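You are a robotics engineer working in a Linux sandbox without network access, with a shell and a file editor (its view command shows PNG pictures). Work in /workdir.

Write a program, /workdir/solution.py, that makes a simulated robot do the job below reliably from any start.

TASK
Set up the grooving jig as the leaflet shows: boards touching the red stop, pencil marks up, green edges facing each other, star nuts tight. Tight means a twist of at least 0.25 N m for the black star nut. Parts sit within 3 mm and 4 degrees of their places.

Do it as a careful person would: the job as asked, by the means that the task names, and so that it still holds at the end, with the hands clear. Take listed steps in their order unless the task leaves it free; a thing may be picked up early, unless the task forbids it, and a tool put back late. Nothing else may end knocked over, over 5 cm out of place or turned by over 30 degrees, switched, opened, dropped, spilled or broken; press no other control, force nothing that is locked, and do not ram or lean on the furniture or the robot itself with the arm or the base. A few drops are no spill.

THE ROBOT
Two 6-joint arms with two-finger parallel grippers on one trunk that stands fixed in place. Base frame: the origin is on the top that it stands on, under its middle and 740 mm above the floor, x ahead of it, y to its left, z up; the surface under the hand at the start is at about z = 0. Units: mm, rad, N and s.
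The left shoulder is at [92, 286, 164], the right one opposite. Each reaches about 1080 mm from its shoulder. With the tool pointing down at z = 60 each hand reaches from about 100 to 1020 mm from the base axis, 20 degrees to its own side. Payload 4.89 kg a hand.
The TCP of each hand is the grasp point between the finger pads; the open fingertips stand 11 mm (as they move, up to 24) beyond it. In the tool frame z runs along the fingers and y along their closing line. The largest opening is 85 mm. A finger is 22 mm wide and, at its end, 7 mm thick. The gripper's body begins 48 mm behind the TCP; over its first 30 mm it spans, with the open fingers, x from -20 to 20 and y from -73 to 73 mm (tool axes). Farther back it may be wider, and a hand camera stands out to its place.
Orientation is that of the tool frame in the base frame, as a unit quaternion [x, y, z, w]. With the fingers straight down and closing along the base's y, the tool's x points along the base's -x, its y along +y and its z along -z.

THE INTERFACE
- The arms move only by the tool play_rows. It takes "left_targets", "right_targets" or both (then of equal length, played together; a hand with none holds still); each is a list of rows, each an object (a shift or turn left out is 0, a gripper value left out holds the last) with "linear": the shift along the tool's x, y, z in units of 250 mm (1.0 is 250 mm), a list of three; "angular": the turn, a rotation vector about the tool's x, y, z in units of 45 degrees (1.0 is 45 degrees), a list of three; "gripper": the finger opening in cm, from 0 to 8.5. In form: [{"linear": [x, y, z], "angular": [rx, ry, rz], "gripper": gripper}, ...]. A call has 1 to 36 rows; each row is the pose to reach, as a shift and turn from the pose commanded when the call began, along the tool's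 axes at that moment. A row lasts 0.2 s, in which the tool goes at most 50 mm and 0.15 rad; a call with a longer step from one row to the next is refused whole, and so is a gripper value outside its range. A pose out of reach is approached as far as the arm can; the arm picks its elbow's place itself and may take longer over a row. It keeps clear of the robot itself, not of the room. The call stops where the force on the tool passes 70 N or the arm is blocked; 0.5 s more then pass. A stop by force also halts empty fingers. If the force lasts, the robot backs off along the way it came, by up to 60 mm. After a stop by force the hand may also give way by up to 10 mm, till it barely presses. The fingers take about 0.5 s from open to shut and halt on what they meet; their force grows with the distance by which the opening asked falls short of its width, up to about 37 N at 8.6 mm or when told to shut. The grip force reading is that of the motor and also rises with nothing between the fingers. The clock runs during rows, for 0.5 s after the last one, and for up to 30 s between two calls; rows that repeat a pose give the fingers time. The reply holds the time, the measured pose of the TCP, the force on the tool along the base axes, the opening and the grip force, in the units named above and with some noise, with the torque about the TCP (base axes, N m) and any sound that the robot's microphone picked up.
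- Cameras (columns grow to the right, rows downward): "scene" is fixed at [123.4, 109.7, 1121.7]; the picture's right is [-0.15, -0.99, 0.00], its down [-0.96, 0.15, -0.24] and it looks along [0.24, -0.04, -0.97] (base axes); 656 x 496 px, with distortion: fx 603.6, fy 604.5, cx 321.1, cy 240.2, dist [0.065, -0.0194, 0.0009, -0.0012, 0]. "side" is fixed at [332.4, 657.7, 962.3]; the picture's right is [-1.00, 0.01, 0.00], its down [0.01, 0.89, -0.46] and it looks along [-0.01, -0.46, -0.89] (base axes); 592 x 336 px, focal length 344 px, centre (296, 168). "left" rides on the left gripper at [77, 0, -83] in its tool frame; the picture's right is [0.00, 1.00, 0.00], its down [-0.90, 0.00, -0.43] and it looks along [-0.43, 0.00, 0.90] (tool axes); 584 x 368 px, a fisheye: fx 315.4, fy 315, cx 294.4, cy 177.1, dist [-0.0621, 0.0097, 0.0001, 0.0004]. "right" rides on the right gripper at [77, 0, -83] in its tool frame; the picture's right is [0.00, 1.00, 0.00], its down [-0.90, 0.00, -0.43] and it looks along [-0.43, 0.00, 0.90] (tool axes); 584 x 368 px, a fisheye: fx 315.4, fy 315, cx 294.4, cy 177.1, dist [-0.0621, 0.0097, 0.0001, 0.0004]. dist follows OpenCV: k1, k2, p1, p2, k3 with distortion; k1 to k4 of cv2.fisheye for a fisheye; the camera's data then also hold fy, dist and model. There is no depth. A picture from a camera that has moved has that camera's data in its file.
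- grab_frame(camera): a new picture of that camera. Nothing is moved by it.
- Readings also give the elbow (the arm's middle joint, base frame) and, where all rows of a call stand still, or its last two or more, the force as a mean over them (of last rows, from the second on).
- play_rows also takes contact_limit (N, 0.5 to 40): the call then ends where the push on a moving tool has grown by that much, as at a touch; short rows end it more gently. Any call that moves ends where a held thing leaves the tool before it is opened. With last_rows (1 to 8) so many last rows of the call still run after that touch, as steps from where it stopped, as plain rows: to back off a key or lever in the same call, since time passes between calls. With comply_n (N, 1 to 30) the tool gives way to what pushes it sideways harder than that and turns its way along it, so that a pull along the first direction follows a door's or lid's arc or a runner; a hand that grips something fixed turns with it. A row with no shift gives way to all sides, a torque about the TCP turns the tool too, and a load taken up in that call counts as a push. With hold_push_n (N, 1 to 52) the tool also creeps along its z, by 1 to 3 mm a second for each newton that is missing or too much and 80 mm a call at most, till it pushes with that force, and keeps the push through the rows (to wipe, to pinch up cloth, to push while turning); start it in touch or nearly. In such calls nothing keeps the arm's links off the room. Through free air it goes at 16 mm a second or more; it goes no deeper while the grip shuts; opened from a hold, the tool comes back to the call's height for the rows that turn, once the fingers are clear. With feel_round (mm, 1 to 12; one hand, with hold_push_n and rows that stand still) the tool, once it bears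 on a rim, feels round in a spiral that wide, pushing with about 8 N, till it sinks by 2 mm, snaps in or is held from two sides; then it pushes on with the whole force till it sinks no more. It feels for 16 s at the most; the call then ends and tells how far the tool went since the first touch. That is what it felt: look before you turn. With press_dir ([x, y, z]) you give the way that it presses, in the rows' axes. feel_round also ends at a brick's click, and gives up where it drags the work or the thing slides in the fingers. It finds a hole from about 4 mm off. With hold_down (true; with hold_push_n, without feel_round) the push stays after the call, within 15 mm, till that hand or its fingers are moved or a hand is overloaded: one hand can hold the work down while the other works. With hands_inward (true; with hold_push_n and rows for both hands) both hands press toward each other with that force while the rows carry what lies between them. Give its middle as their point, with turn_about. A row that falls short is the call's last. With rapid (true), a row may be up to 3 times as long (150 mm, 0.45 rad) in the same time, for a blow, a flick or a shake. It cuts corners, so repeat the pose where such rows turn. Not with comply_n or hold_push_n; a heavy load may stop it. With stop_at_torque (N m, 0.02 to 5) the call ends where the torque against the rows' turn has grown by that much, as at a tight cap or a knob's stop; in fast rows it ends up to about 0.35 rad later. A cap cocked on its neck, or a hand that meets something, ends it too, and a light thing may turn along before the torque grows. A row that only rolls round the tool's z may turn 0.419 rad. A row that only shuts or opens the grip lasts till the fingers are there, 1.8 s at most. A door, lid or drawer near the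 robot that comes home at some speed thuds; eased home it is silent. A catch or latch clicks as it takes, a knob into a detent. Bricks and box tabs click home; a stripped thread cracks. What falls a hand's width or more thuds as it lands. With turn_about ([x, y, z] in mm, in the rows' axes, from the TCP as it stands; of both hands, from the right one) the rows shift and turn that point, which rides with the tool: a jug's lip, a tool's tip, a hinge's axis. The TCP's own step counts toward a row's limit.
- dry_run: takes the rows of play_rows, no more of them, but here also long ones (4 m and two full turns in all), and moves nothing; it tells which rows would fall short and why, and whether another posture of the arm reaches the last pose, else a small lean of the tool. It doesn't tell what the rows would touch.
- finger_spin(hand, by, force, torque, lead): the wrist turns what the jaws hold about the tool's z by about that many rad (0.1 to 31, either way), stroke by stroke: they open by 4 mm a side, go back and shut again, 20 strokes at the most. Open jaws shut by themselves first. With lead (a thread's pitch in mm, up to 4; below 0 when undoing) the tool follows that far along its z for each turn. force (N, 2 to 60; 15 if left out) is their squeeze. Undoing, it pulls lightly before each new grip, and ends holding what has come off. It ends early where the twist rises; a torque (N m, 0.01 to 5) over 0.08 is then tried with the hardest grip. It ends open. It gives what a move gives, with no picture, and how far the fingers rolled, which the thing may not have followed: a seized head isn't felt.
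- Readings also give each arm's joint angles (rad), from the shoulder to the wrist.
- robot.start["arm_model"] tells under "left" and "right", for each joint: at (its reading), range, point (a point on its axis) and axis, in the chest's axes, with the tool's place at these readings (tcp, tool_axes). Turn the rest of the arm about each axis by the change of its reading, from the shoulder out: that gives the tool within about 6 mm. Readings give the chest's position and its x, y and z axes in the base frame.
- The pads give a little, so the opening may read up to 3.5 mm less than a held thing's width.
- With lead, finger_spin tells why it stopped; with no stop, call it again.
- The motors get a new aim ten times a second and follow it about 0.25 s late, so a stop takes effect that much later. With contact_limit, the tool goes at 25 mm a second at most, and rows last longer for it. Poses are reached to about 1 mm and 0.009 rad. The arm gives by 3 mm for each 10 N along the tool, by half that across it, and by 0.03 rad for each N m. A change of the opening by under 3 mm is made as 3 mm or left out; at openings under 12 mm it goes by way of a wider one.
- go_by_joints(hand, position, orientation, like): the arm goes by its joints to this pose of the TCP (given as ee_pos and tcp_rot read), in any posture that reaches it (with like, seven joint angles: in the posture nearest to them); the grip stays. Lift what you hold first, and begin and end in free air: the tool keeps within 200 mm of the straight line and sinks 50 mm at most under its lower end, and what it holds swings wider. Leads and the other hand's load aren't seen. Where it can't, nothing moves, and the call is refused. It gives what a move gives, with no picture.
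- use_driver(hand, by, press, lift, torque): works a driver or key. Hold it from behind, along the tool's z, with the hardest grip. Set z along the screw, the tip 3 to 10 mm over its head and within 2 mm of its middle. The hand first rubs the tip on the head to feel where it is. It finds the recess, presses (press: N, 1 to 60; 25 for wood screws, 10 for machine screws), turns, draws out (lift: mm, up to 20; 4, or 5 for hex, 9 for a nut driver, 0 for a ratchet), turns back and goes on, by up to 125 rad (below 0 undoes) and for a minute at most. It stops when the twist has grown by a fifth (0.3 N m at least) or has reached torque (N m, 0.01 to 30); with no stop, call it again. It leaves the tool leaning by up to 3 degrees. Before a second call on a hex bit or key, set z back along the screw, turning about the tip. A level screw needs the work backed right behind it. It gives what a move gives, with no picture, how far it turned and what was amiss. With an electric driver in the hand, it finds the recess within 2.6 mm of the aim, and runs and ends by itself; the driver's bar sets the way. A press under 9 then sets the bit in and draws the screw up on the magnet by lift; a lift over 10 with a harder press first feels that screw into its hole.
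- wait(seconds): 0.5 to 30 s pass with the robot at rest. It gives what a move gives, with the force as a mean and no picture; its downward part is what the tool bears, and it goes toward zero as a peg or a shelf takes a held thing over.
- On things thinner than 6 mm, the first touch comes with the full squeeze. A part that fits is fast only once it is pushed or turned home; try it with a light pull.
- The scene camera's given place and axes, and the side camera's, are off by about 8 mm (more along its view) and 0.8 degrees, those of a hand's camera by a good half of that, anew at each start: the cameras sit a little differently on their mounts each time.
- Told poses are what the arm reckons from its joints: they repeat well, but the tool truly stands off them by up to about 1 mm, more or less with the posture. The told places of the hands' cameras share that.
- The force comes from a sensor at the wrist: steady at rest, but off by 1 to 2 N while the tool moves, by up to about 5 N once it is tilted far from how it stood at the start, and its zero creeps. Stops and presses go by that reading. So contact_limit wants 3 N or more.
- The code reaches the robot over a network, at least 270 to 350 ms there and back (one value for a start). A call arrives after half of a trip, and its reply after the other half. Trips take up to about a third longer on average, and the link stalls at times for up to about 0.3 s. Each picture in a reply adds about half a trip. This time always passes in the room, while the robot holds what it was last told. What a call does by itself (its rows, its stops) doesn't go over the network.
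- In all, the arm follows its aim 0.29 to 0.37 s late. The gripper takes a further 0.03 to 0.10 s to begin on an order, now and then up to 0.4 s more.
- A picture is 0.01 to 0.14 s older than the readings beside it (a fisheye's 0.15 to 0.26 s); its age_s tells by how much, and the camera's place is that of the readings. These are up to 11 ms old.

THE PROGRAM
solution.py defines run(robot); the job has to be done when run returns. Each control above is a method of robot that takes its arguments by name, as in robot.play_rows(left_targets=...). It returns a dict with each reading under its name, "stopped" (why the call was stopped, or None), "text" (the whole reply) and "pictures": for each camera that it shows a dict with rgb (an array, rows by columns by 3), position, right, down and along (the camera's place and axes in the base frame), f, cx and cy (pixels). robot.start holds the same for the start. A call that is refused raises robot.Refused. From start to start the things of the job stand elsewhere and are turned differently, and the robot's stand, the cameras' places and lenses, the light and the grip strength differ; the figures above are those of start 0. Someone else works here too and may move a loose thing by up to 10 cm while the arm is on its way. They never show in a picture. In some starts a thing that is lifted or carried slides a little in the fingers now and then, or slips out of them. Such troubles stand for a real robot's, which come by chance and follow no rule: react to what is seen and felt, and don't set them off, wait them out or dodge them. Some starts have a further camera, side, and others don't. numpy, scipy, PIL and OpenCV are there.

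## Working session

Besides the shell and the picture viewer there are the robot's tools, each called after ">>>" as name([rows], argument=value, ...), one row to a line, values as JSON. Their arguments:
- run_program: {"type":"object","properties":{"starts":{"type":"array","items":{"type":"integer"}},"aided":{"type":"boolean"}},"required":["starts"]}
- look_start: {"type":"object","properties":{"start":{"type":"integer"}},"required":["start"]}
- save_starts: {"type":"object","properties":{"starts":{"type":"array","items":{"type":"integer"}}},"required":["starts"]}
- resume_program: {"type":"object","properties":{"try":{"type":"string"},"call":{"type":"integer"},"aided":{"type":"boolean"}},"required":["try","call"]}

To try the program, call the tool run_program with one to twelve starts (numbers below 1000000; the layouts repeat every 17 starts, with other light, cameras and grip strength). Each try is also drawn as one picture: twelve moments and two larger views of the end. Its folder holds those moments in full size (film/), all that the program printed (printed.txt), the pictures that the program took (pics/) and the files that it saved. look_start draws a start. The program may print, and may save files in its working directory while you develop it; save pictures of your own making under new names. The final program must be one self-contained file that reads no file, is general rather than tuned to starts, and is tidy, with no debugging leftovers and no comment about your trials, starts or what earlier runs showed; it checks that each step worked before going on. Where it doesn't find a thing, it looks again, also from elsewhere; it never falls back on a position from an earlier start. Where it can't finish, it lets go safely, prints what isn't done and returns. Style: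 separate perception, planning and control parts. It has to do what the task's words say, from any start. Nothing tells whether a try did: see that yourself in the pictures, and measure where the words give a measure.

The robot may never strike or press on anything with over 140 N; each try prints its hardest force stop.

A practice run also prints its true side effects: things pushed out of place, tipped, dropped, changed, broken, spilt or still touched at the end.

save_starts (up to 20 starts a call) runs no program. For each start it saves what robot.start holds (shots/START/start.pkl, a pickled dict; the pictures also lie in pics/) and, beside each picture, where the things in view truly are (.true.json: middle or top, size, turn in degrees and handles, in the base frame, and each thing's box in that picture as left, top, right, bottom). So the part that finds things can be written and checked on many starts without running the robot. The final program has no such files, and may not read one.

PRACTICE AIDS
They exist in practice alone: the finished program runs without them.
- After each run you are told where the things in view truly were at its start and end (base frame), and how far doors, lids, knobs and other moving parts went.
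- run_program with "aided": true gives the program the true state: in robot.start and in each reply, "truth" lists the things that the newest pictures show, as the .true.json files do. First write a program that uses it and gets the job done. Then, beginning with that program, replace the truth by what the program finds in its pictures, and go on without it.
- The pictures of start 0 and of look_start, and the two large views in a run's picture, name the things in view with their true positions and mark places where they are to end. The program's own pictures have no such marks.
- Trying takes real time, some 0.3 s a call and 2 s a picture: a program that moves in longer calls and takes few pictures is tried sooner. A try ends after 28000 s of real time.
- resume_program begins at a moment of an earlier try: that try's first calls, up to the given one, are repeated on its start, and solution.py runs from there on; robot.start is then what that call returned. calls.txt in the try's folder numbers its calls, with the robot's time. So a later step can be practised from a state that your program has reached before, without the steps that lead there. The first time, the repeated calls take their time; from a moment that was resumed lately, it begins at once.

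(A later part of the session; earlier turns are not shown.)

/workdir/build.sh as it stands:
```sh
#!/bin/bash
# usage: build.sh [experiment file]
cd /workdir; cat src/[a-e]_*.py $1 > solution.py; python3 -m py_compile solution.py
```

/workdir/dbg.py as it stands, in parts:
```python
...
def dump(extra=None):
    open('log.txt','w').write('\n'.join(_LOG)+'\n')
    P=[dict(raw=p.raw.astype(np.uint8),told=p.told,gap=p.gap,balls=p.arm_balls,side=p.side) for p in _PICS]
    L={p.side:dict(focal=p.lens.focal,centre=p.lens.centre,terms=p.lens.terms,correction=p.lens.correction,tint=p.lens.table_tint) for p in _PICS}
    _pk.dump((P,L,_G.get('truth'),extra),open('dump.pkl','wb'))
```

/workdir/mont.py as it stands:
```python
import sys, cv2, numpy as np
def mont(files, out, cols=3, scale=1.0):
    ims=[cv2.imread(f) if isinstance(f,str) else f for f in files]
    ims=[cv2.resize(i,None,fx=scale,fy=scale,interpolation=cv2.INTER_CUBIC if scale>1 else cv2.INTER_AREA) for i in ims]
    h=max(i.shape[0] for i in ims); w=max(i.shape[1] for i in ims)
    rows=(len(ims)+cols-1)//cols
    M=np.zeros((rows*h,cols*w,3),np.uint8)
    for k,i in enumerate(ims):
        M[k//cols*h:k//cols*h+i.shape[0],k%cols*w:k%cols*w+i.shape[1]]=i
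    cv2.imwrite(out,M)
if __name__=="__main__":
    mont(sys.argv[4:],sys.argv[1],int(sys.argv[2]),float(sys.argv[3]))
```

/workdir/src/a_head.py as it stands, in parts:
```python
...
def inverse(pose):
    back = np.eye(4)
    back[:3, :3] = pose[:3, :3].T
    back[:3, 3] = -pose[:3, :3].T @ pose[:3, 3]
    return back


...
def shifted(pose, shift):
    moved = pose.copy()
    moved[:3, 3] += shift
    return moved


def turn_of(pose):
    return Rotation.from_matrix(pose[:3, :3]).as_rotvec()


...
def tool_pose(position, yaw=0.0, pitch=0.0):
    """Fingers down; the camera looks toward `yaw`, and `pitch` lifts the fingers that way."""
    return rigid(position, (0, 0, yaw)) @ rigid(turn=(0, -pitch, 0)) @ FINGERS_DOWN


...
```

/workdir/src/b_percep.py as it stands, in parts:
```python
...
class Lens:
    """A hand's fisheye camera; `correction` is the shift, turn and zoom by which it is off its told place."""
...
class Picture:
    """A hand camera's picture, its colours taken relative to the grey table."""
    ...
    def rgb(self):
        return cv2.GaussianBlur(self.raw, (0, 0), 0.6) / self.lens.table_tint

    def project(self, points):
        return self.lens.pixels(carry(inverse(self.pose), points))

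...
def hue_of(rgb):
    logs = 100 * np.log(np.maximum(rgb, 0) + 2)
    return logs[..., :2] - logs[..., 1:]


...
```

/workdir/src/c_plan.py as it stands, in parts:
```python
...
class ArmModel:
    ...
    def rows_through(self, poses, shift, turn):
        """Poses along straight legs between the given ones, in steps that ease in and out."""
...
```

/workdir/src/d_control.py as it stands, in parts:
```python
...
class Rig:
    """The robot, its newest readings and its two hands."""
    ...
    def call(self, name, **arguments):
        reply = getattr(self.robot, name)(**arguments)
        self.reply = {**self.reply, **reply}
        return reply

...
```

```bash
cd /workdir
grep -n "" runs/007_start4/log.txt | cut -c1-210 | sed -n '48,125p' | cut -d: -f2-
```

```text
> take Grip(right board<328.82 219.01 14.89 y176.01 t0.03> hold<0.00 0.00 11.00 y180.00 t180.00> w52 o70)
  #39 t90.9  l 30r  <299.30 719.60 401.90 y-134.20 t179.84> F [ 0.  -0.1 -0.4] T [ 0.   -0.02  0.01] gap 85.2 0.1 
  #40 t99.2  r 36r  <331.70 218.10 118.60 y-4.13 t179.84> F [0.8 0.1 0.5] T [-0.03  0.1   0.  ] gap 70.0 0.0 
  #41 t100.6  r 2r  <331.70 218.40 96.60 y-4.13 t179.74> F [ 0.5  0.2 -0.1] T [-0.03  0.06  0.  ] gap 70.0 0.1 
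  #42 look right pic16 <331.71 218.02 96.61 y-4.10 t179.82>
  #43 t102.8  r 4r  <329.40 217.40 49.60 y-4.13 t179.89> F [0.3 0.6 0.2] T [-0.08  0.04  0.  ] gap 70.0 0.0 
  #44 t104.2  r 2r  <329.20 219.00 49.60 y-4.13 t179.89> F [ 0.1  0.2 -0.1] T [-0.02  0.01 -0.01] gap 70.0 0.0 
  #45 t105.7  r 2r  <328.50 218.10 49.70 y-4.13 t179.89> F [-0.1  0.  -0.4] T [ 0.   -0.02 -0.01] gap 70.0 0.1 
  #46 t108.1  r 7r {'contact_limit': 4.0} <329.30 217.90 27.40 y-4.13 t179.49> F [ 0.1 -0.1  0.2] T [0.01 0.01 0.  ] gap 70.0 0.0 
      TEXT right joints allow a turn about the tool's z of: [5.061, -0.873]
  #47 t109.7  r 2r  <329.10 217.80 27.70 y-4.13 t179.53> F [-1.   0.1  1.1] T [-0.02 -0.13  0.01] gap 52.0 37.3 
  #48 t111.7  r 5r  <329.20 217.50 99.30 y-4.13 t179.49> F [-0.1 -0.1 -2. ] T [ 0.02 -0.02 -0.02] gap 52.0 36.5 
< take right
> line_up right, <-8.00 32.50 16.00 y0.00 t0.00>, 40, 1.00
  #49 t115.3  r 13r  <298.50 -128.00 98.30 y-89.68 t179.89> F [ 1.   0.5 -2.5] T [-0.07  0.14  0.  ] gap 52.0 36.3 
  #50 look right pic17 <298.38 -128.06 98.23 y-89.64 t179.81>
  = fit_held board, pic17, <298.35 -128.05 87.23 y90.36 t0.19> -> (<298.40 -128.06 86.79 y90.39 t0.28>, 0.95, 54) 0.0s
  = fit_jig pic17, <329.89 -120.13 18.26 y90.10 t0.00>, (board<298.40 -128.06 86.79 y90.39 t0.28>) -> <330.08 -120.28 18.05 y90.15 t0.02> 0.0s
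  #51 t117.2  r 2r  <297.90 -128.70 85.60 y-89.59 t179.59> F [ 0.  -0.3 -1.3] T [ 0.04 -0.01  0.02] gap 52.0 36.2 
  #52 t118.6  r 2r  <297.60 -127.60 85.50 y-90.16 t179.59> F [ 0.  -0.1 -1.6] T [0.02 0.   0.01] gap 52.0 36.6 
  #53 t120.0  r 2r  <297.10 -128.50 85.90 y-90.16 t179.59> F [ 0.2 -0.4 -1.7] T [0.07 0.02 0.  ] gap 52.0 36.8 
  #54 look right pic18 <296.95 -128.86 85.99 y-90.15 t179.48>
  = fit_held board, pic18, <297.02 -128.76 74.55 y89.88 t0.21> -> (<297.04 -128.76 74.44 y89.84 t0.14>, 0.97, 56) 0.0s
  = fit_jig pic18, <329.89 -120.13 18.26 y90.10 t0.00>, (board<297.04 -128.76 74.44 y89.84 t0.14>) -> <329.87 -120.45 18.14 y90.11 t0.02> 0.0s
< line_up <297.31 -128.59 45.69 y-89.89 t179.56>
  #55 t121.9  r 2r  <297.20 -128.40 63.50 y-89.59 t179.59> F [ 0.4  0.  -1.3] T [0.01 0.07 0.01] gap 52.0 36.8 
  #56 t124.2  r 6r {'contact_limit': 4.0} <297.60 -128.50 46.00 y-89.59 t179.59> F [ 0.4  0.4 -1.4] T [-0.06  0.06  0.01] gap 52.0 36.7 STOP stopped in row 6 (right hand): the force on the tool changed by as
      TEXT right joints allow a turn about the tool's z of: [4.014, -1.92]
  #57 t125.6  r 2r  <297.50 -128.50 45.70 y-90.16 t179.59> F [-0.1  0.4  0.7] T [-0.05 -0.03  0.02] gap 56.4 0.2 
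  #58 t127.6  r 5r  <297.70 -128.90 118.00 y-90.16 t179.59> F [ 0.2  0.3 -0.9] T [-0.04  0.02 -0.02] gap 56.4 0.0 
> lay_board board<262.28 113.31 15.19 y-170.20 t0.05>, -1
> take Grip(left board<262.28 113.31 15.19 y-170.20 t0.05> hold<-15.00 0.00 11.00 y180.00 t180.00> w52 o70)
  #59 t134.9  r 31r  <304.50 -720.20 398.90 y134.46 t179.64> F [ 0.9 -0.5  0.2] T [0.06 0.12 0.  ] gap 85.2 0.1 
  #60 t143.1  l 36r  <277.10 115.40 254.10 y9.87 t179.77> F [ 0.4  0.6 -0.5] T [-0.1   0.04  0.  ] gap 70.4 0.1 
  #61 t145.2  l 5r  <277.20 115.50 99.30 y9.87 t179.64> F [-0.2  0.1 -0.2] T [-0.01 -0.03  0.01] gap 70.4 0.1 
  #62 look left pic19 <277.04 115.19 99.40 y9.78 t179.78>
  #63 t147.5  l 4r  <276.10 115.40 49.20 y9.76 t179.43> F [ 0.2  0.  -0.1] T [0.   0.02 0.01] gap 70.4 0.0 
  #64 t148.9  l 2r  <276.90 114.90 49.60 y9.76 t179.77> F [ 0.1  0.1 -0.3] T [-0.01  0.01  0.01] gap 70.4 0.0 
  #65 t150.3  l 2r  <276.90 114.90 49.60 y9.76 t179.77> F [-0.1  0.4 -0.2] T [-0.05 -0.01  0.01] gap 70.4 0.0 
  #66 t152.7  l 7r {'contact_limit': 4.0} <275.90 116.20 28.50 y9.76 t179.68> F [-0.2  1.9  2.1] T [-0.18  0.02  0.  ] gap 70.4 0.1 
      TEXT left joints allow a turn about the tool's z of: [0.524, -5.411]
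  #67 t154.3  l 2r  <276.20 115.50 29.10 y9.76 t179.77> F [-0.2 -0.1  5.9] T [-0.24  0.13 -0.01] gap 52.0 36.1 
  #68 t156.4  l 5r  <275.80 115.70 99.90 y9.76 t179.68> F [-0.2  0.3 -2.4] T [-0.04 -0.05 -0.01] gap 52.0 35.8 
< take left
> line_up left, <-8.00 -32.50 16.00 y0.00 t0.00>, 40, 1.00
  #69 t166.5  l 36r  <364.90 -121.70 100.40 y-109.79 t179.66> F [-0.2  0.8 -2.1] T [-0.14 -0.01 -0.01] gap 52.0 36.4 
  #70 t168.3  l 4r  <363.30 -143.00 99.50 y-89.84 t179.64> F [ 0.1  1.  -2.1] T [-0.17  0.02 -0.01] gap 52.0 36.3 
  #71 look left pic20 <363.16 -142.73 99.60 y-89.81 t179.64>
  = fit_held board, pic20, <363.05 -127.76 88.56 y90.19 t0.36> -> (<362.75 -127.73 87.88 y90.45 t0.60>, 0.94, 59) 0.0s
  = fit_jig pic20, <329.89 -120.13 18.26 y90.10 t0.00>, (board<297.41 -128.19 34.26 y90.10 t0.00>, board<362.75 -127.73 87.88 y90.45 t0.60>) -> <329.86 -120.31 18.51 y90.25 t0.03> 0.0s
  #72 t170.3  l 2r  <362.50 -142.50 86.60 y-89.84 t179.43> F [ 0.2  0.1 -2. ] T [-0.05  0.02  0.01] gap 52.0 36.0 
  #73 t171.7  l 2r  <363.00 -143.80 85.60 y-90.32 t179.43> F [ 0.1  0.3 -1.9] T [-0.07  0.01  0.  ] gap 52.0 36.1 
  #74 t173.1  l 2r  <362.40 -143.00 86.40 y-89.84 t179.43> F [-0.4  0.1 -1.6] T [-0.04 -0.06  0.01] gap 52.0 36.5 
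  #75 look left pic21 <362.18 -142.90 86.37 y-89.81 t179.45>
  = fit_held board, pic21, <361.86 -127.99 74.55 y90.46 t0.14> -> (<362.08 -128.05 73.86 y90.27 t0.64>, 1.00, 63) 0.0s
  = fit_jig pic21, <329.89 -120.13 18.26 y90.10 t0.00>, (board<297.41 -128.19 34.26 y90.10 t0.00>, board<362.08 -128.05 73.86 y90.27 t0.64>) -> <329.63 -120.29 18.34 y90.26 t0.03> 0.0s
< line_up <362.30 -143.15 46.67 y-89.82 t179.89>
  #76 t175.0  l 2r  <362.80 -143.10 64.50 y-89.84 t180.00> F [ 0.3  0.2 -1.9] T [-0.05  0.05  0.01] gap 52.0 35.8 
  #77 t177.4  l 6r {'contact_limit': 4.0} <362.00 -142.50 47.40 y-89.84 t179.84> F [ 0.3  0.2 -1.7] T [-0.07  0.05  0.01] gap 52.0 36.4 STOP stopped in row 6 (left hand): the force on the tool changed by as
      TEXT left joints allow a turn about the tool's z of: [5.411, -0.524]
  #78 t179.1  l 2r  <362.10 -142.50 47.60 y-89.84 t180.00> F [ 0.1  0.5 -0.4] T [-0.07  0.    0.01] gap 56.4 0.1 
  #79 t181.1  l 5r  <362.30 -142.70 119.40 y-89.84 t180.00> F [-0.6  0.1 -0.9] T [-0.02 -0.09  0.  ] gap 56.4 0.2 
> inspect 
  #80 t185.5  l 17r  <360.00 -120.50 190.10 y-179.85 t154.35> F [ 0.2  1.3 -0.7] T [-0.17  0.05  0.08] gap 85.2 0.1 
  #81 look left pic22 <359.73 -120.70 190.22 y-179.79 t154.39>
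  = fit_jig pic22, <329.89 -120.13 18.26 y90.10 t0.00>, (board<297.41 -128.19 34.26 y90.10 t0.00>, board<362.41 -128.08 34.26 y90.10 t0.00>) -> <329.87 -119.90 18.37 y90.32 t0.03> 0.0s
INSPECT board <-8.05 34.12 16.21 y0.15 t0.02> 1.0
INSPECT board <-8.32 -31.92 16.49 y-0.14 t0.02> 1.0
> push <0.00 75.00 4.00 y-90.00 t0.00>, 12, 66, 8
  #82 t188.2  l 6r  <254.80 -120.40 89.20 y-180.00 t179.74> F [ 0.3  0.2 -0.2] T [-0.02  0.04  0.02] gap 66.4 0.1 
  #83 look left pic23 <254.75 -120.37 88.83 y179.97 t179.82>
  = fit_jig pic23, <329.89 -120.13 18.26 y90.10 t0.00>, (board<295.79 -128.25 34.47 y90.25 t0.02>, board<361.83 -128.40 34.76 y89.96 t0.02>) -> <329.48 -119.71 17.97 y90.27 t0.01> 0.0s
  #84 t190.2  l 2r  <254.70 -119.90 55.90 y-179.66 t179.54> F [-0.3  0.4 -0.9] T [-0.07 -0.04  0.03] gap 66.4 0.1 
  #85 t192.4  l 6r {'contact_limit': 4.0} <254.40 -119.60 39.80 y-179.66 t179.64> F [-0.1  0.3 -0.3] T [-0.04 -0.02  0.02] gap 66.4 0.1 
      TEXT left joints allow a turn about the tool's z of: [4.014, -1.92]
  #86 t195.0  l 8r {'contact_limit': 8} <266.60 -120.20 38.30 y-179.66 t179.66> F [-1.2 -0.3  0.3] T [-0.01 -0.05  0.03] gap 66.4 0.3 
      TEXT left joints allow a turn about the tool's z of: [4.014, -2.094]
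  #87 t197.0  l 5r  <262.20 -120.20 88.30 y-179.66 t179.66> F [-0.1  0.2 -0.9] T [-0.03 -0.01  0.  ] gap 66.4 0.1 
```

```bash
cd /workdir && grep -h "INSPECT" runs/007_start4/log.txt | cut -c1-100 | tail -14; awk '/fit_on_studs/{c++} c==1' runs/007_start4/log.txt | cut -c1-190 | head -44
```

```text
INSPECT fence strip <1.02 71.41 14.99 y0.08 t0.18> 0.5698924731182796
INSPECT fence strip <1.18 -71.11 15.60 y0.19 t0.02> 0.4714285714285714
INSPECT board <-0.05 26.64 15.72 y0.06 t0.48> 0.8955223880597015
INSPECT board <0.06 -26.21 16.00 y0.30 t0.40> 0.6283185840707964
INSPECT fence strip <0.54 71.47 14.77 y0.17 t0.15> 0.6067415730337079
INSPECT fence strip <1.18 -71.07 15.59 y-0.07 t0.08> 0.3953488372093023
INSPECT guide rail <63.19 -0.68 27.55 y-90.15 t0.01> 0.9115646258503401
INSPECT guide rail <-62.57 0.71 27.50 y90.17 t0.01> 0.9375
INSPECT board <0.02 26.72 15.69 y-0.03 t0.49> 0.9090909090909091
INSPECT board <0.06 -26.30 15.90 y0.33 t0.48> 0.7339449541284404
INSPECT fence strip <0.82 71.52 14.73 y0.10 t0.19> 0.5853658536585366
INSPECT fence strip <1.18 -71.31 15.60 y0.11 t0.02> 0.3902439024390244
INSPECT guide rail <63.80 -0.68 27.43 y-89.82 t0.07> 1.0
INSPECT guide rail <-62.72 0.72 27.25 y90.38 t0.05> 1.0
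> fit_on_studs fence strip<378.40 354.96 15.44 y1.25 t0.01>, (<0.00 71.30 16.00 y0.00 t0.00>, <0.00 71.30 16.00 y180.00 t0.00>), 11.50
> take Grip(left fence strip<378.40 354.96 15.44 y1.25 t0.01> hold<0.00 0.00 13.40 y180.00 t180.00> w36 o54)
  #109 t254.9  r 17r  <298.40 -719.60 400.40 y134.10 t179.66> F [ 0.4  0.4 -0.4] T [-0.04  0.06 -0.02] gap 85.2 0.1 
  #110 t258.6  l 13r  <377.70 354.90 101.00 y-178.74 t179.77> F [-0.2  0.7  0.1] T [-0.11 -0.02  0.01] gap 54.4 0.1 
  #111 look left pic28 <377.46 355.09 100.88 y-178.70 t179.83>
  #112 t260.9  l 4r  <379.10 354.40 50.20 y-178.74 t179.89> F [-0.4  0.3 -0.3] T [-0.06 -0.06  0.02] gap 54.4 0.0 
  #113 t262.3  l 2r  <378.60 353.90 51.40 y-178.74 t179.59> F [-0.5  0.1 -0.5] T [-0.02 -0.08  0.01] gap 54.4 0.1 
  #114 t263.7  l 2r  <379.90 354.00 51.50 y-178.74 t179.89> F [ 0.   0.4 -0.6] T [-0.06 -0.01  0.01] gap 54.4 0.0 
  #115 t266.1  l 7r {'contact_limit': 4.0} <378.70 354.20 28.60 y-178.74 t179.89> F [-0.3  0.7 -0.2] T [-0.1  -0.04  0.02] gap 54.4 0.0 
      TEXT left joints allow a turn about the tool's z of: [2.793, -3.142]
  #116 t267.7  l 2r  <378.50 354.20 28.60 y-178.74 t179.74> F [-0.3  0.3 -0.6] T [-0.05 -0.05  0.  ] gap 36.0 35.0 
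  #117 t269.7  l 5r  <378.70 354.40 100.60 y-178.74 t179.64> F [-0.2  0.1 -1.3] T [-0.03 -0.03  0.  ] gap 36.0 35.4 
< take left
> line_up left, <0.00 71.30 16.00 y-0.00 t0.00>, 40.00, 0.25
  #118 t273.5  l 14r  <258.70 -120.80 100.80 y-89.92 t179.64> F [-0.3  0.3 -1.4] T [-0.06 -0.04  0.01] gap 36.0 34.7 
  #119 look left pic29 <258.80 -120.71 100.89 y-89.97 t179.62>
  = fit_held fence strip, pic29, <258.71 -120.71 87.49 y90.03 t0.38> -> (<258.70 -120.18 88.50 y90.03 t0.46>, 0.93, 100) 0.0s
  = fit_jig pic29, <329.89 -120.13 18.26 y90.10 t0.00>, (board<303.61 -119.84 34.04 y90.22 t0.32>, board<356.15 -119.55 34.32 y90.35 t0.22>, fence strip<258.70 -120.18 88.50 y90.03 t0.46>) -
  #120 t275.4  l 2r  <259.10 -119.80 86.80 y-90.00 t179.43> F [-0.1  0.4 -1.1] T [-0.06 -0.01  0.01] gap 36.0 35.5 
  #121 t276.9  l 2r  <259.10 -119.80 86.40 y-89.51 t179.35> F [-0.3  0.3 -0.9] T [-0.04 -0.05  0.01] gap 36.0 34.4 
  #122 t278.3  l 2r  <258.30 -120.70 86.90 y-89.84 t180.00> F [-0.4  0.1 -1.5] T [-0.01 -0.06  0.01] gap 36.0 35.4 
  #123 look left pic30 <258.03 -120.79 86.50 y-89.76 t179.92>
  = fit_held fence strip, pic30, <258.00 -120.24 74.11 y90.23 t0.23> -> (<258.04 -120.31 74.22 y90.25 t0.18>, 0.93, 100) 0.0s
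  = fit_jig pic30, <329.89 -120.13 18.26 y90.10 t0.00>, (board<303.61 -119.84 34.04 y90.22 t0.32>, board<356.15 -119.55 34.32 y90.35 t0.22>, fence strip<258.04 -120.31 74.22 y90.25 t0.18>) -
  #124 t280.2  l 2r  <259.00 -120.20 86.10 y-89.84 t180.00> F [-0.4  0.2 -1.5] T [-0.03 -0.06  0.01] gap 36.0 35.0 
  #125 t281.6  l 2r  <257.80 -119.50 86.00 y-89.84 t179.53> F [-0.2 -0.2 -1.2] T [ 0.03 -0.03  0.01] gap 36.0 34.9 
  #126 t283.0  l 2r  <258.40 -121.10 85.70 y-89.84 t179.53> F [-0.5  0.4 -0.8] T [-0.06 -0.06  0.01] gap 36.0 34.5 
  #127 look left pic31 <257.95 -121.05 85.49 y-89.77 t179.43>
  = fit_held fence strip, pic31, <258.02 -120.48 73.22 y90.24 t0.34> -> (<258.02 -120.54 73.28 y90.25 t0.33>, 0.94, 102) 0.0s
  = fit_jig pic31, <329.89 -120.13 18.26 y90.10 t0.00>, (board<303.61 -119.84 34.04 y90.22 t0.32>, board<356.15 -119.55 34.32 y90.35 t0.22>, fence strip<258.02 -120.54 73.28 y90.25 t0.33>) -
  #128 t284.9  l 2r  <259.00 -120.10 86.30 y-89.84 t179.53> F [-0.3  0.5 -1.5] T [-0.08 -0.04  0.01] gap 36.0 34.7 
  #129 t286.3  l 2r  <258.20 -119.80 86.40 y-89.51 t179.59> F [-0.4  0.3 -1.2] T [-0.05 -0.05  0.  ] gap 36.0 35.1 
  #130 t287.7  l 2r  <258.20 -119.70 86.60 y-89.84 t179.68> F [-0.1  0.5 -1.6] T [-0.08 -0.02  0.01] gap 36.0 35.2 
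  #131 look left pic32 <258.09 -119.93 86.73 y-89.80 t179.61>
  = fit_held fence strip, pic32, <258.11 -119.44 74.52 y90.22 t0.23> -> (<258.11 -119.37 74.50 y90.23 t0.26>, 0.92, 99) 0.0s
  = fit_jig pic32, <329.89 -120.13 18.26 y90.10 t0.00>, (board<303.61 -119.84 34.04 y90.22 t0.32>, board<356.15 -119.55 34.32 y90.35 t0.22>, fence strip<258.11 -119.37 74.50 y90.23 t0.26>) -
  #132 t289.6  l 2r  <258.20 -121.00 86.20 y-89.84 t179.74> F [ 0.   0.6 -1.2] T [-0.1   0.01  0.  ] gap 36.0 34.7 
  #133 t291.1  l 2r  <258.90 -120.10 86.40 y-89.84 t179.51> F [-0.4  0.6 -1.2] T [-0.11 -0.04  0.01] gap 36.0 34.9 
  #134 t292.5  l 2r  <258.90 -120.20 86.20 y-89.84 t179.74> F [ 0.2  0.4 -1.3] T [-0.05  0.03  0.  ] gap 36.0 35.1 
< line_up <258.64 -120.37 46.35 y-89.81 t179.73>
  #135 t294.5  l 5r {'contact_limit': 4} <258.80 -121.10 78.60 y-89.84 t179.74> F [ 0.3  0.1 -1.2] T [-0.01  0.04  0.03] gap 36.0 34.9 
      TEXT left joints allow a turn about the tool's z of: [5.585, -0.349]
  #136 t296.9  l 7r {'contact_limit': 4} <258.70 -119.90 57.00 y-89.84 t179.74> F [-0.8  1.1  0.9] T [-0.05 -0.06  0.01] gap 36.0 34.9 
      TEXT left joints allow a turn about the tool's z of: [5.585, -0.349]
```

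```bash
cd /workdir && for s in 4 2; do grep -A0 -h "contact_limit': 4}\|feel_round" runs/007_start$s/log.txt | cut -c1-170 | head -16; echo; done; awk '/gap 2[34]\.[0-9] 3/{c++} c>=1' runs/007_start4/log.txt | grep -v "joints allow\|fit_jig" | cut -c1-170 | head -16;  grep -n -m1 -B12 -A22 "finger_spin" runs/007_start4/log.txt | grep -v "joints allow.*]$\|fit_jig"| cut -c1-330 | cut -d- -f2- | head -50
```

```text
  #135 t294.5  l 5r {'contact_limit': 4} <258.80 -121.10 78.60 y-89.84 t179.74> F [ 0.3  0.1 -1.2] T [-0.01  0.04  0.03] gap 36.0 34.9 
--
  #136 t296.9  l 7r {'contact_limit': 4} <258.70 -119.90 57.00 y-89.84 t179.74> F [-0.8  1.1  0.9] T [-0.05 -0.06  0.01] gap 36.0 34.9 
--
  #165 t346.1  r 5r {'contact_limit': 4} <401.20 -119.80 80.20 y-90.00 t179.84> F [0.8 0.7 0.1] T [-0.08  0.1   0.01] gap 36.0 34.8 
--
  #166 t348.5  r 7r {'contact_limit': 4} <401.00 -119.90 57.70 y-90.00 t179.84> F [ 0.   0.5 -0.6] T [-0.06 -0.01  0.03] gap 36.0 35.4 
--
  #196 t397.1  r 5r {'contact_limit': 4} <329.50 -57.30 75.80 y-179.77 t179.64> F [ 0.9  0.3 -1.1] T [-0.03  0.12  0.01] gap 40.0 34.4 
--
  #197 t399.4  r 6r {'contact_limit': 4} <329.90 -56.90 59.80 y-179.89 t179.89> F [ 0.2 -0.4 -0.2] T [0.06 0.   0.01] gap 40.0 34.7 STOP stopped in row 6 (right hand): th
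--
  #226 t451.8  r 5r {'contact_limit': 4} <329.80 -183.30 75.80 y-0.23 t179.49> F [ 0.4  0.  -0.3] T [0.01 0.04 0.02] gap 40.0 35.5 
--
  #227 t454.1  r 6r {'contact_limit': 4} <329.40 -182.60 59.80 y0.34 t179.02> F [0.4 0.9 0.6] T [-0.13  0.14  0.01] gap 40.0 36.2 STOP stopped in row 6 (right hand): the 
--

  #131 t276.6  r 6r {'contact_limit': 4} <259.10 -20.00 79.10 y-89.84 t179.59> F [-0.5  0.1 -0.5] T [-0.01 -0.07 -0.01] gap 36.0 37.8 
--
  #132 t279.0  r 7r {'contact_limit': 4} <259.30 -20.20 57.40 y-89.84 t179.59> F [-0.1  0.3 -0.4] T [-0.05 -0.02 -0.01] gap 36.0 37.5 
--
  #161 t328.8  l 5r {'contact_limit': 4} <400.60 -5.00 80.40 y-89.68 t179.84> F [ 0.1 -0.6 -1. ] T [0.1  0.03 0.01] gap 36.0 38.0 
--
  #162 t331.2  l 7r {'contact_limit': 4} <401.60 -5.30 57.90 y-89.68 t179.59> F [-0.6 -0.1 -1.4] T [ 0.03 -0.08  0.01] gap 36.0 37.7 
--
  #193 t383.5  r 5r {'contact_limit': 4} <329.70 41.80 74.80 y-179.66 t179.64> F [-0.4  0.2 -0.7] T [-0.02 -0.05  0.  ] gap 40.0 37.3 
--
  #194 t385.8  r 6r {'contact_limit': 4} <330.50 42.80 58.00 y-179.77 t179.84> F [-0.8 -0.6  3.6] T [0.   0.07 0.03] gap 40.0 37.4 
--
  #215 t419.4  r 5r {'contact_limit': 4} <330.70 -81.90 76.20 y-179.77 t179.74> F [-0.1  0.4 -0.4] T [-0.06 -0.01  0.  ] gap 40.0 38.0 
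--
  #216 t421.6  r 6r {'contact_limit': 4} <330.90 -81.70 59.30 y-179.77 t179.59> F [-1.7  0.2  3. ] T [-0.07 -0.32 -0.02] gap 40.0 38.0 

  #239 t477.1  r 2r  <524.20 -84.40 37.80 y-179.66 t179.64> F [0.2 0.2 0.2] T [-0.01  0.05  0.01] gap 24.0 34.4 
  #240 t479.1  r 5r  <524.00 -84.20 98.20 y-179.66 t179.64> F [ 0.6  0.3 -0.4] T [-0.05  0.08 -0.02] gap 24.0 33.6 
  #241 look right pic52 <523.98 -84.28 97.60 y-179.64 t179.65>
  #242 t482.2  r 8r  <258.30 -58.00 98.00 y-179.66 t179.68> F [ 0.7  0.2 -0.1] T [-0.01  0.11  0.01] gap 24.0 34.1 
  #243 look right pic53 <258.23 -58.23 97.86 y-179.64 t179.68>
  #244 t484.1  r 2r  <258.60 -58.10 78.80 y179.89 t179.74> F [0.  0.8 0. ] T [-0.1   0.    0.01] gap 24.0 33.8 
  #245 t485.5  r 2r  <258.60 -57.80 80.20 y-179.54 t179.68> F [ 0.   0.2 -0.2] T [-0.02 -0.01  0.02] gap 24.0 33.9 
  #246 t486.9  r 2r  <258.60 -57.80 80.20 y179.89 t179.74> F [-0.1  0.5 -0.5] T [-0.07 -0.02  0.  ] gap 24.0 34.0 
  #247 look right pic54 <258.63 -57.91 79.91 y179.88 t179.77>
  #248 t489.6  r 6r {'contact_limit': 4} <258.30 -57.40 70.50 y179.89 t179.68> F [1.5 0.5 0.1] T [-0.05  0.12  0.02] gap 24.0 33.6 
  #249 look right pic55 <258.25 -57.73 70.47 y179.83 t179.74>
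  #250 t491.6  r 2r  <258.30 -57.40 70.50 y179.89 t179.68> F [0.7 0.7 0.3] T [-0.08  0.1   0.01] gap 28.8 0.1 
  #251 t493.4  r 4r  <258.30 -57.30 110.20 y179.89 t179.74> F [ 0.5  1.  -0.1] T [-0.14  0.07  0.01] gap 28.8 0.0 
  #252 look right pic56 <258.15 -57.37 109.97 y179.87 t179.73>
  #253 t496.7  r 9r  <524.00 -126.80 110.30 y-179.20 t179.66> F [-0.4  0.7  0.3] T [-0.1  -0.06  0.01] gap 41.6 0.0 
  #254 look right pic57 <523.98 -127.10 109.99 y-179.27 t179.79>
  #326 t606.9  l 6r  <541.70 89.80 115.30 y174.15 t179.84> F [-0.4  0.7 -1. ] T [-0.12 -0.06  0.  ] gap 39.2 39.9 
  #327 look left pic80 <541.46 89.66 115.09 y174.04 t179.90>
  #328 t610.4  l 10r  <257.80 -56.30 112.10 y179.89 t179.84> F [ 0.3  1.2 -0.6] T [-0.18  0.04  0.01] gap 39.2 39.8 
  #329 look left pic81 <257.78 -56.16 111.78 y179.93 t179.83>
  #330 t612.3  l 2r  <258.20 -57.70 93.70 y-179.54 t179.84> F [-0.2  0.6 -0.5] T [-0.11 -0.01  0.02] gap 39.2 39.8 
  #331 t613.7  l 2r  <258.20 -57.70 93.70 y-179.54 t179.84> F [-0.6  0.7 -0.3] T [-0.12 -0.07  0.02] gap 39.2 40.2 
  #332 t615.1  l 2r  <258.30 -57.70 94.60 y179.88 t179.59> F [-0.4  1.   0. ] T [-0.17 -0.06  0.03] gap 39.2 40.1 
  #333 look left pic82 <258.05 -57.62 94.67 y179.94 t179.65>
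  #334 t617.3  l 8r {'contact_limit': 4} <259.20 -57.60 90.70 y-179.89 t179.68> F [0.6 0.9 1.1] T [-0.13  0.05  0.06] gap 39.2 39.6 STOP stopped in row 5 (left hand): the force on the tool changed by as much as was asked; the commanded pose now lies on the row's line, as far along as th
  #335 look left pic83 <258.99 -57.48 90.71 y-179.93 t179.67>
57.60 88.60 y-19.34 t179.01> F [-0.1  0.7 -0.1] T [-0.12 -0.01  0.  ] gap 58.0 0.0 
      TEXT fingers rolled: 19.199 | strokes: 7
SPIN time_s: 686.7
left_ee_pos: [258.1, -57.6, 88.6]
left_tcp_rot: [0.986, -0.168, 0.005, -0.007]
left_force: [-0.1, 0.7, -0.1]
left_mean force: [-0.2, 0.87, -0.01]
left_ft_torque: [-0.12, -0.01, 0.0]
left_finger_gap: 58.0
left_grip_force: 0.0
left_joint angles: [0.923, 0.23, 0.0, 2.023, 2.25, 1.587, -2.557]
left_elbow: [112.9, 339.2, 577.9]
right_ee_pos: [297.8, -720.2, 399.7]
right_tcp_rot: [0.391, 0.92, 0.001, 0.0]
right_force: [0.5, 0.4, -0.1]
right_mean force: [0.6, 0.56, -0.16]
right_ft_torque: [-0.04, 0.08, 0.01]
right_finger_gap: 85.2
right_grip_force: 0.2
right_joint angles: [-1.26, -0.302, 0.0, 1.688, 1.386, 1.569, -0.456]
right_elbow: [27.9, -296.9, 570.0]
chest position: [-0.0, -0.0, 164.0]
chest axes: [[1.0, 0.0, 0.0], [0.0, 1.0, 0.0], [0.0, 0.0, 1.0]]
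```

```bash
cd /workdir && grep -A1 "finger_spin\|feel_round" runs/007_start4/log.txt | grep -v "^--" | cut -c1-260; grep -h "why\|stopped:" runs/007_start4/log.txt | cut -c1-300| head; sed -n '/SPIN/,/look/p' runs/007_start4/log.txt | sed -n '22,30p' | cut -c1-300; tail -22 runs/007_start11/log.txt | grep -v "^  File\|^    " | cut -c1-200
```

```text
  #270 t524.5  r 3r {'hold_push_n': 8, 'feel_round': 3} <400.30 -57.20 70.10 y-179.66 t179.53> F [1.5 0.5 1.1] T [-0.12 -0.03 -0.01] gap 24.0 35.6 STOP stopped in row 3 (right hand): it sank and bears again, or is held from two sides; the commanded pose is now
      TEXT right joints allow a turn about the tool's z of: [2.443, -3.491] | the right tool went since the first touch: [-1.2, 0.8, 0.1]
  #336 t686.7 finger_spin l 0r {'by': 31, 'force': 15, 'torque': 0.4, 'lead': 1.25} <258.10 -57.60 88.60 y-19.34 t179.01> F [-0.1  0.7 -0.1] T [-0.12 -0.01  0.  ] gap 58.0 0.0 
      TEXT fingers rolled: 19.199 | strokes: 7
  #338 t764.8 finger_spin l 0r {'by': 31, 'force': 15, 'torque': 0.4, 'lead': 1.25} <258.60 -57.60 87.50 y83.52 t178.96> F [-0.1  0.6 -0.2] T [-0.1   0.    0.02] gap 58.0 0.1 STOP the twist at the wrist rose to the torque asked for
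      TEXT fingers rolled: 14.678 | strokes: 7
  #340 t778.2 finger_spin l 0r {'by': 31, 'force': 15, 'torque': 0.4, 'lead': 1.25} <258.90 -57.70 87.30 y76.93 t179.08> F [ 0.1  1.  -0.4] T [-0.16  0.    0.02] gap 58.0 0.0 STOP the twist at the wrist rose to the torque asked for
      TEXT fingers rolled: 0.0 | strokes: 2
  #363 t883.1 finger_spin r 0r {'by': 31, 'force': 15, 'torque': 0.4, 'lead': 1.25} <401.20 -57.70 87.10 y60.93 t179.64> F [0.4 0.9 0.6] T [-0.1   0.07  0.03] gap 58.0 0.0 
      TEXT fingers rolled: 17.802 | strokes: 7
  #365 t949.3 finger_spin r 0r {'by': 31, 'force': 15, 'torque': 0.4, 'lead': 1.25} <401.30 -57.90 84.80 y61.85 t179.53> F [ 0.5 -0.2  1.1] T [0.03 0.09 0.03] gap 58.0 0.1 
      TEXT fingers rolled: 15.708 | strokes: 6
  #367 t972.2 finger_spin r 0r {'by': 31, 'force': 15, 'torque': 0.4, 'lead': 1.25} <401.00 -58.00 85.20 y-148.90 t179.54> F [ 0.2 -0.4  0.4] T [0.08 0.04 0.03] gap 58.0 0.1 STOP the twist at the wrist rose to the torque asked for
      TEXT fingers rolled: 0.297 | strokes: 2
  #390 t1080.4 finger_spin l 0r {'by': 31, 'force': 15, 'torque': 0.4, 'lead': 1.25} <258.80 -182.70 86.30 y-28.85 t179.84> F [ 0.2  1.  -0.2] T [-0.15  0.    0.01] gap 58.0 0.0 
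      TEXT fingers rolled: 19.373 | strokes: 7
  #392 t1154.0 finger_spin l 0r {'by': 31, 'force': 15, 'torque': 0.4, 'lead': 1.25} <258.90 -182.90 83.60 y81.49 t179.43> F [ 0.7  0.5 -0.7] T [-0.08  0.08  0.  ] gap 58.0 0.1 STOP the twist at the wrist rose to the torque asked for
      TEXT fingers rolled: 14.678 | strokes: 7
  #415 t1256.4 finger_spin r 0r {'by': 31, 'force': 15, 'torque': 0.4, 'lead': 1.25} <401.20 -182.50 87.00 y40.86 t179.08> F [1.2 0.2 0.4] T [-0.03  0.18  0.03] gap 58.0 0.0 
      TEXT fingers rolled: 18.151 | strokes: 7
  #417 t1323.7 finger_spin r 0r {'by': 31, 'force': 15, 'torque': 0.4, 'lead': 1.25} <402.20 -182.60 84.80 y40.60 t179.33> F [ 1.2 -0.1  0.5] T [0.04 0.19 0.01] gap 58.0 0.2 
      TEXT fingers rolled: 15.708 | strokes: 6
  #419 t1346.8 finger_spin r 0r {'by': 31, 'force': 15, 'torque': 0.4, 'lead': 1.25} <402.00 -182.30 84.80 y-162.86 t179.11> F [1.  0.1 0.5] T [-0.01  0.16  0.02] gap 58.0 0.0 STOP the twist at the wrist rose to the torque asked for
      TEXT fingers rolled: 0.192 | strokes: 2
stopped: the twist at the wrist rose to the torque asked for
stopped: the twist at the wrist rose to the torque asked for
stopped: the twist at the wrist rose to the torque asked for
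stopped: the twist at the wrist rose to the torque asked for
stopped: the twist at the wrist rose to the torque asked for
fingers rolled: 19.199
strokes: 7
  #337 look left pic84 <257.84 -57.59 88.47 y-19.39 t179.07>
SPIN time_s: 764.8
left_ee_pos: [258.6, -57.6, 87.5]
left_tcp_rot: [0.746, 0.666, 0.009, 0.001]
left_force: [-0.1, 0.6, -0.2]
left_mean force: [-0.36, 0.74, 0.03]
left_ft_torque: [-0.1, 0.0, 0.02]
  = fit_held board, pic17, <295.71 72.04 84.32 y90.14 t0.15> -> (<295.10 71.76 82.18 y89.80 t0.59>, 0.11, 7) 0.0s
! Setback in line_up the board has slipped
! Setback in lay_board the board has slipped
Traceback (most recent call last):
<run_path>.Setback: the board has slipped
```

View /workdir/runs/007_start4/film.png

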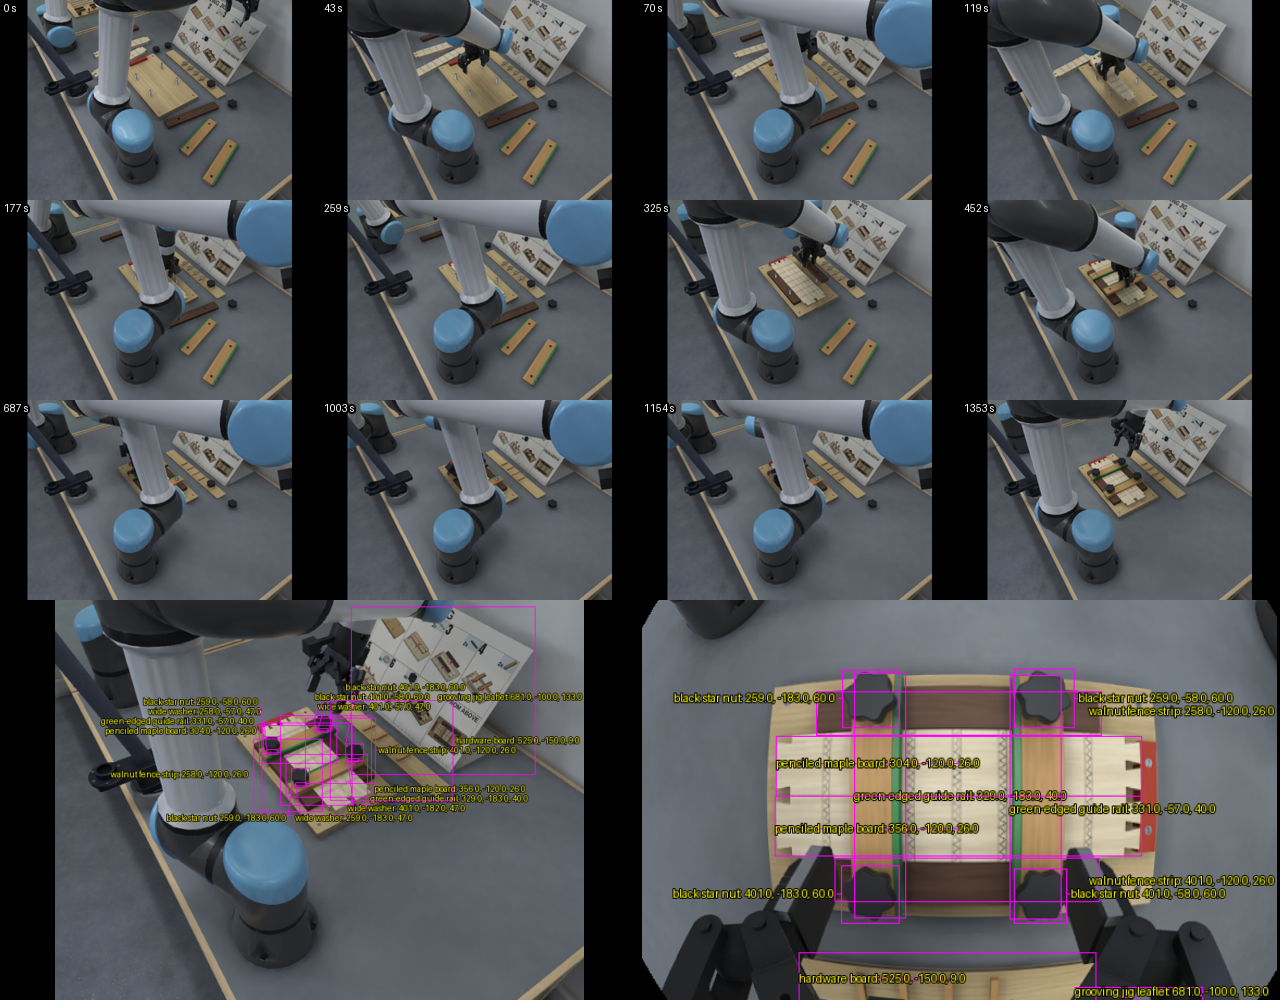

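```bash
cd /workdir && cat > dd.py <<'E'
import pickle,numpy as np,cv2,solution as S,glob
from mont import mont
np.set_printoptions(precision=2,suppress=True,linewidth=200)
def load(d):
    d=d if '/' in d else glob.glob('/workdir/runs/'+d)[0]
    P,L,T,extra=pickle.load(open(d+'/dump.pkl','rb')); lens={}
    for k,l in L.items():
        q=S.Lens(dict(f=l['focal'][0],fy=l['focal'][1],cx=l['centre'][0],cy=l['centre'][1],dist=l['terms'],rgb=P[0]['raw']))
        q.correction=l['correction']; q.table_tint=l['tint']; q.calibrated=True; lens[k]=q
    pics=[]
    for n,p in enumerate(P):
        t=p['told']; q=S.Picture(dict(right=t[:3,0],down=t[:3,1],along=t[:3,2],position=t[:3,3],rgb=p['raw']),lens[p['side']],p['gap'],p['balls']); q.n=n; q.side=p['side']; pics.append(q)
    return pics,T,extra
def bgr(p): return np.ascontiguousarray(p.raw[:,:,::-1].astype(np.uint8))
def crop(p,pt,r=60,s=3,pts=None,g=1.0):
    c=p.project(np.array(pt,float)); M=np.array([[s,0,(r-c[0])*s],[0,s,(r-c[1])*s]])
    im=cv2.warpAffine((255*(bgr(p)/255.)**g).astype(np.uint8),M,(2*r*s,2*r*s),flags=cv2.INTER_CUBIC)
    if pts is not None:
        for u in p.project(pts): cv2.circle(im,tuple(np.round(M@np.r_[u,1]).astype(int).tolist()),1,(0,0,255),-1)
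    return im
E
python3 - <<'E'
import dd,solution as S,numpy as np
p,T,_=dd.load('007_start11'); q,_,_=dd.load('007_start4')
dd.mont([dd.bgr(p[17]),dd.bgr(q[30])],'v/a.png',2)
print(p[17].lens.table_tint, p[17].raw[100,280:300:5], S.hue_of(p[17].rgb[100,280:300:5]))
E
```

```text
[0.97 1.   1.07] [[165. 152. 131.]
 [117. 107.  93.]
 [161. 150. 133.]
 [117. 108.  96.]] [[11.02 21.03]
 [10.91 19.72]
 [10.55 18.07]
 [11.32 18.15]]
```

View /workdir/v/a.png

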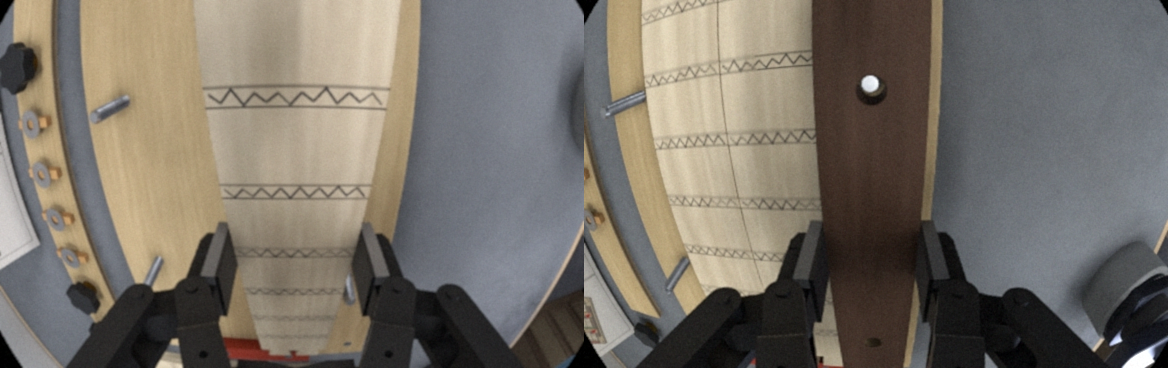

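```bash
cd /workdir && cat > exp3.py <<'E'
def run(robot):
    rig=Rig(robot); h=rig.hands['right']; aim=h.pose; rng=np.random.default_rng(0)
    def show(tag):
        m=inverse(aim)@h.pose; print(tag,m[:3,3],turn_of(m)*1000)
    def go(goal,rest=1,step=45,**o):
        nonlocal aim
        rows=[]
        for p in h.arm.rows_through([aim,goal],step,0.14)+[goal]*rest:
            s=inverse(aim)@p; rows.append({"linear": (s[:3,3]/250).tolist(),"angular":(turn_of(s)/(np.pi/4)).tolist()})
        rig.call('play_rows',right_targets=rows,**o); aim=goal
    go(tool_pose((400,-300,300))); go(tool_pose((330,-150,150))); show('arrive')
    for k in range(5): rig.call('wait',seconds=0.5); show('wait')
    for k in range(3): go(aim); show('still')
    for k in range(6): go(shifted(aim,(0.3,0,0))); show('x+.3')
    for k in range(4): go(shifted(aim,(0,0,-5)),0,2,contact_limit=4); show('z-5 feel')
    for k in range(4): go(shifted(aim,(0,0,5)),4); show('z+5 rest4')
    for k in range(6): go(tool_pose(np.array((330,-150,150))+rng.normal(0,25,3),rng.normal(0,.5))); show('far'); rig.call('wait',seconds=1); show('   wait')
E
./build.sh exp3.py
```

```text
(no output)
```

>>> run_program(starts=[4], aided=true)

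```text
start 4: the program ran to its end; ended at 63 s after 36 calls; force stops 0; side effects: none; picture: runs/008_start4/film.png
truly, at the start (base frame, mm): penciled maple board middle [262.0, 113.0, 8.0], turned 9.0 degrees; walnut fence strip middle [379.0, 354.0, 8.0], turned 1.0 degrees; green-edged guide rail middle [309.0, -453.0, 6.0], turned -74.0 degrees; penciled maple board middle [329.0, 218.0, 8.0], turned -4.0 degrees; walnut fence strip middle [352.0, -359.0, 8.0], turned -8.0 degrees; green-edged guide rail middle [308.0, -576.0, 6.0], turned 109.0 degrees; wide washer middle [524.0, -84.0, 18.0], turned -90.0 degrees; wide washer middle [524.0, -128.0, 18.0], turned -90.0 degrees; wide washer middle [525.0, -172.0, 18.0], turned -90.0 degrees; wide washer middle [525.0, -216.0, 18.0], turned -90.0 degrees; black star nut middle [542.0, 90.0, 13.0], turned -6.0 degrees; black star nut middle [527.0, -276.0, 22.0], turned -8.0 degrees; black star nut middle [468.0, 95.0, 13.0], turned -108.0 degrees; black star nut middle [526.0, -411.0, 13.0], turned -15.0 degrees; grooving jig leaflet middle [681.0, -100.0, 133.0], turned -90.0 degrees; hardware board middle [525.0, -150.0, 9.0], turned -90.0 degrees
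truly, at the end (base frame, mm): penciled maple board middle [262.0, 113.0, 8.0], turned 9.0 degrees; walnut fence strip middle [379.0, 354.0, 8.0], turned 1.0 degrees; green-edged guide rail middle [309.0, -453.0, 6.0], turned -74.0 degrees; penciled maple board middle [329.0, 218.0, 8.0], turned -4.0 degrees; walnut fence strip middle [352.0, -359.0, 8.0], turned -8.0 degrees; green-edged guide rail middle [308.0, -576.0, 6.0], turned 109.0 degrees; wide washer middle [524.0, -84.0, 18.0], turned -90.0 degrees; wide washer middle [524.0, -128.0, 18.0], turned -90.0 degrees; wide washer middle [525.0, -172.0, 18.0], turned -90.0 degrees; wide washer middle [525.0, -216.0, 18.0], turned -90.0 degrees; black star nut middle [542.0, 90.0, 13.0], turned -6.0 degrees; black star nut middle [527.0, -276.0, 22.0], turned -8.0 degrees; black star nut middle [468.0, 95.0, 13.0], turned -108.0 degrees; black star nut middle [526.0, -411.0, 13.0], turned -15.0 degrees; hardware board middle [525.0, -150.0, 9.0], turned -90.0 degrees; grooving jig leaflet middle [681.0, -100.0, 133.0], turned -90.0 degrees
arrive [0.1 0.1 0. ] [ 1.99999867 -1.99999867  0.        ]
wait [-0.1  0.1 -0.1] [ 1.99999867 -1.99999867  0.        ]
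wait [-0.1  0.1 -0.1] [ 1.99999867 -1.99999867  0.        ]
wait [-0.1  0.1 -0.1] [ 1.99999867 -1.99999867  0.        ]
wait [-0.1  0.1 -0.1] [ 1.99999867 -1.99999867  0.        ]
wait [-0.1  0.1 -0.1] [ 1.99999867 -1.99999867  0.        ]
still [-0.1  0.1 -0.1] [ 1.99999867 -1.99999867  0.        ]
still [-0.1  0.1 -0.1] [ 1.99999867 -1.99999867  0.        ]
still [-0.1  0.1 -0.1] [ 1.99999867 -1.99999867  0.        ]
x+.3 [-0.2  1.   0. ] [ 1.99999867 -1.99999867  0.        ]
x+.3 [0.2 1.  0. ] [ 1.99999867 -1.99999867  0.        ]
x+.3 [-0.2  0.4 -0.2] [ 1.999998 -1.999998  1.999998]
x+.3 [ 0.1  0.4 -0.2] [ 1.99999867 -1.99999867  0.        ]
x+.3 [ 0.4  0.4 -0.2] [ 1.99999867 -1.99999867  0.        ]
x+.3 [ 0.7  0.4 -0.2] [ 1.99999867 -1.99999867  0.        ]
z-5 feel [-0.4 -0.2  0.3] [ 1.99999867 -1.99999867  0.        ]
z-5 feel [-0.4  0.   0.3] [ 1.99999867 -1.99999867  0.        ]
z-5 feel [-0.2  0.4  0.5] [ 1.99999867 -1.99999867  0.        ]
z-5 feel [0.1 0.3 0.6] [ 1.99999867 -1.99999867  0.        ]
z+5 rest4 [5.68434189e-14 5.00000000e-01 3.00000000e-01] [ 1.99999867 -1.99999867  0.        ]
z+5 rest4 [5.68434189e-14 4.00000000e-01 0.00000000e+00] [ 1.99999867 -1.99999867  0.        ]
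z+5 rest4 [-0.1  0.2 -0.2] [ 1.99999867 -1.99999867  0.        ]
z+5 rest4 [0.1 0.4 0.2] [ 1.99999867 -1.99999867  0.        ]
far [0.13767848 0.10999077 0.11056626] [ 1.99858347  0.05242493 -1.53682465]
   wait [0.037816   0.10474817 0.21056626] [ 1.99858347  0.05242493 -1.53682465]
far [-0.33486653  0.23305683  0.30000113] [ 2.41444832 -1.47575659  2.99530759]
   wait [-0.33486653  0.23305683  0.30000113] [ 2.41444832 -1.47575659  2.99530759]
far [-0.09822751  0.2335571  -0.18186156] [-1.99977176 -0.02066137 -1.33612261]
   wait [-0.09822751  0.2335571  -0.28186156] [-1.99977176 -0.02066137 -1.33612261]
far [0.10832704 0.3545069  0.45222632] [ 3.56724938 -2.69339096 -2.3143965 ]
   wait [0.10832704 0.3545069  0.45222632] [ 3.56724938 -2.69339096 -2.3143965 ]
far [-0.35793066  0.61031905  0.29076341] [-1.93322459 -0.51558029  1.21184398]
   wait [-0.27121125  0.66011608  0.29076341] [-1.41663827 -2.4470671   3.65805111]
far [0.10710105 0.46429254 0.17013316] [ 0.35113026 -3.98538713  1.4985273 ]
   wait [0.12458621 0.36583306 0.17013316] [ 0.35109949 -3.98503798 -0.49412298]
```

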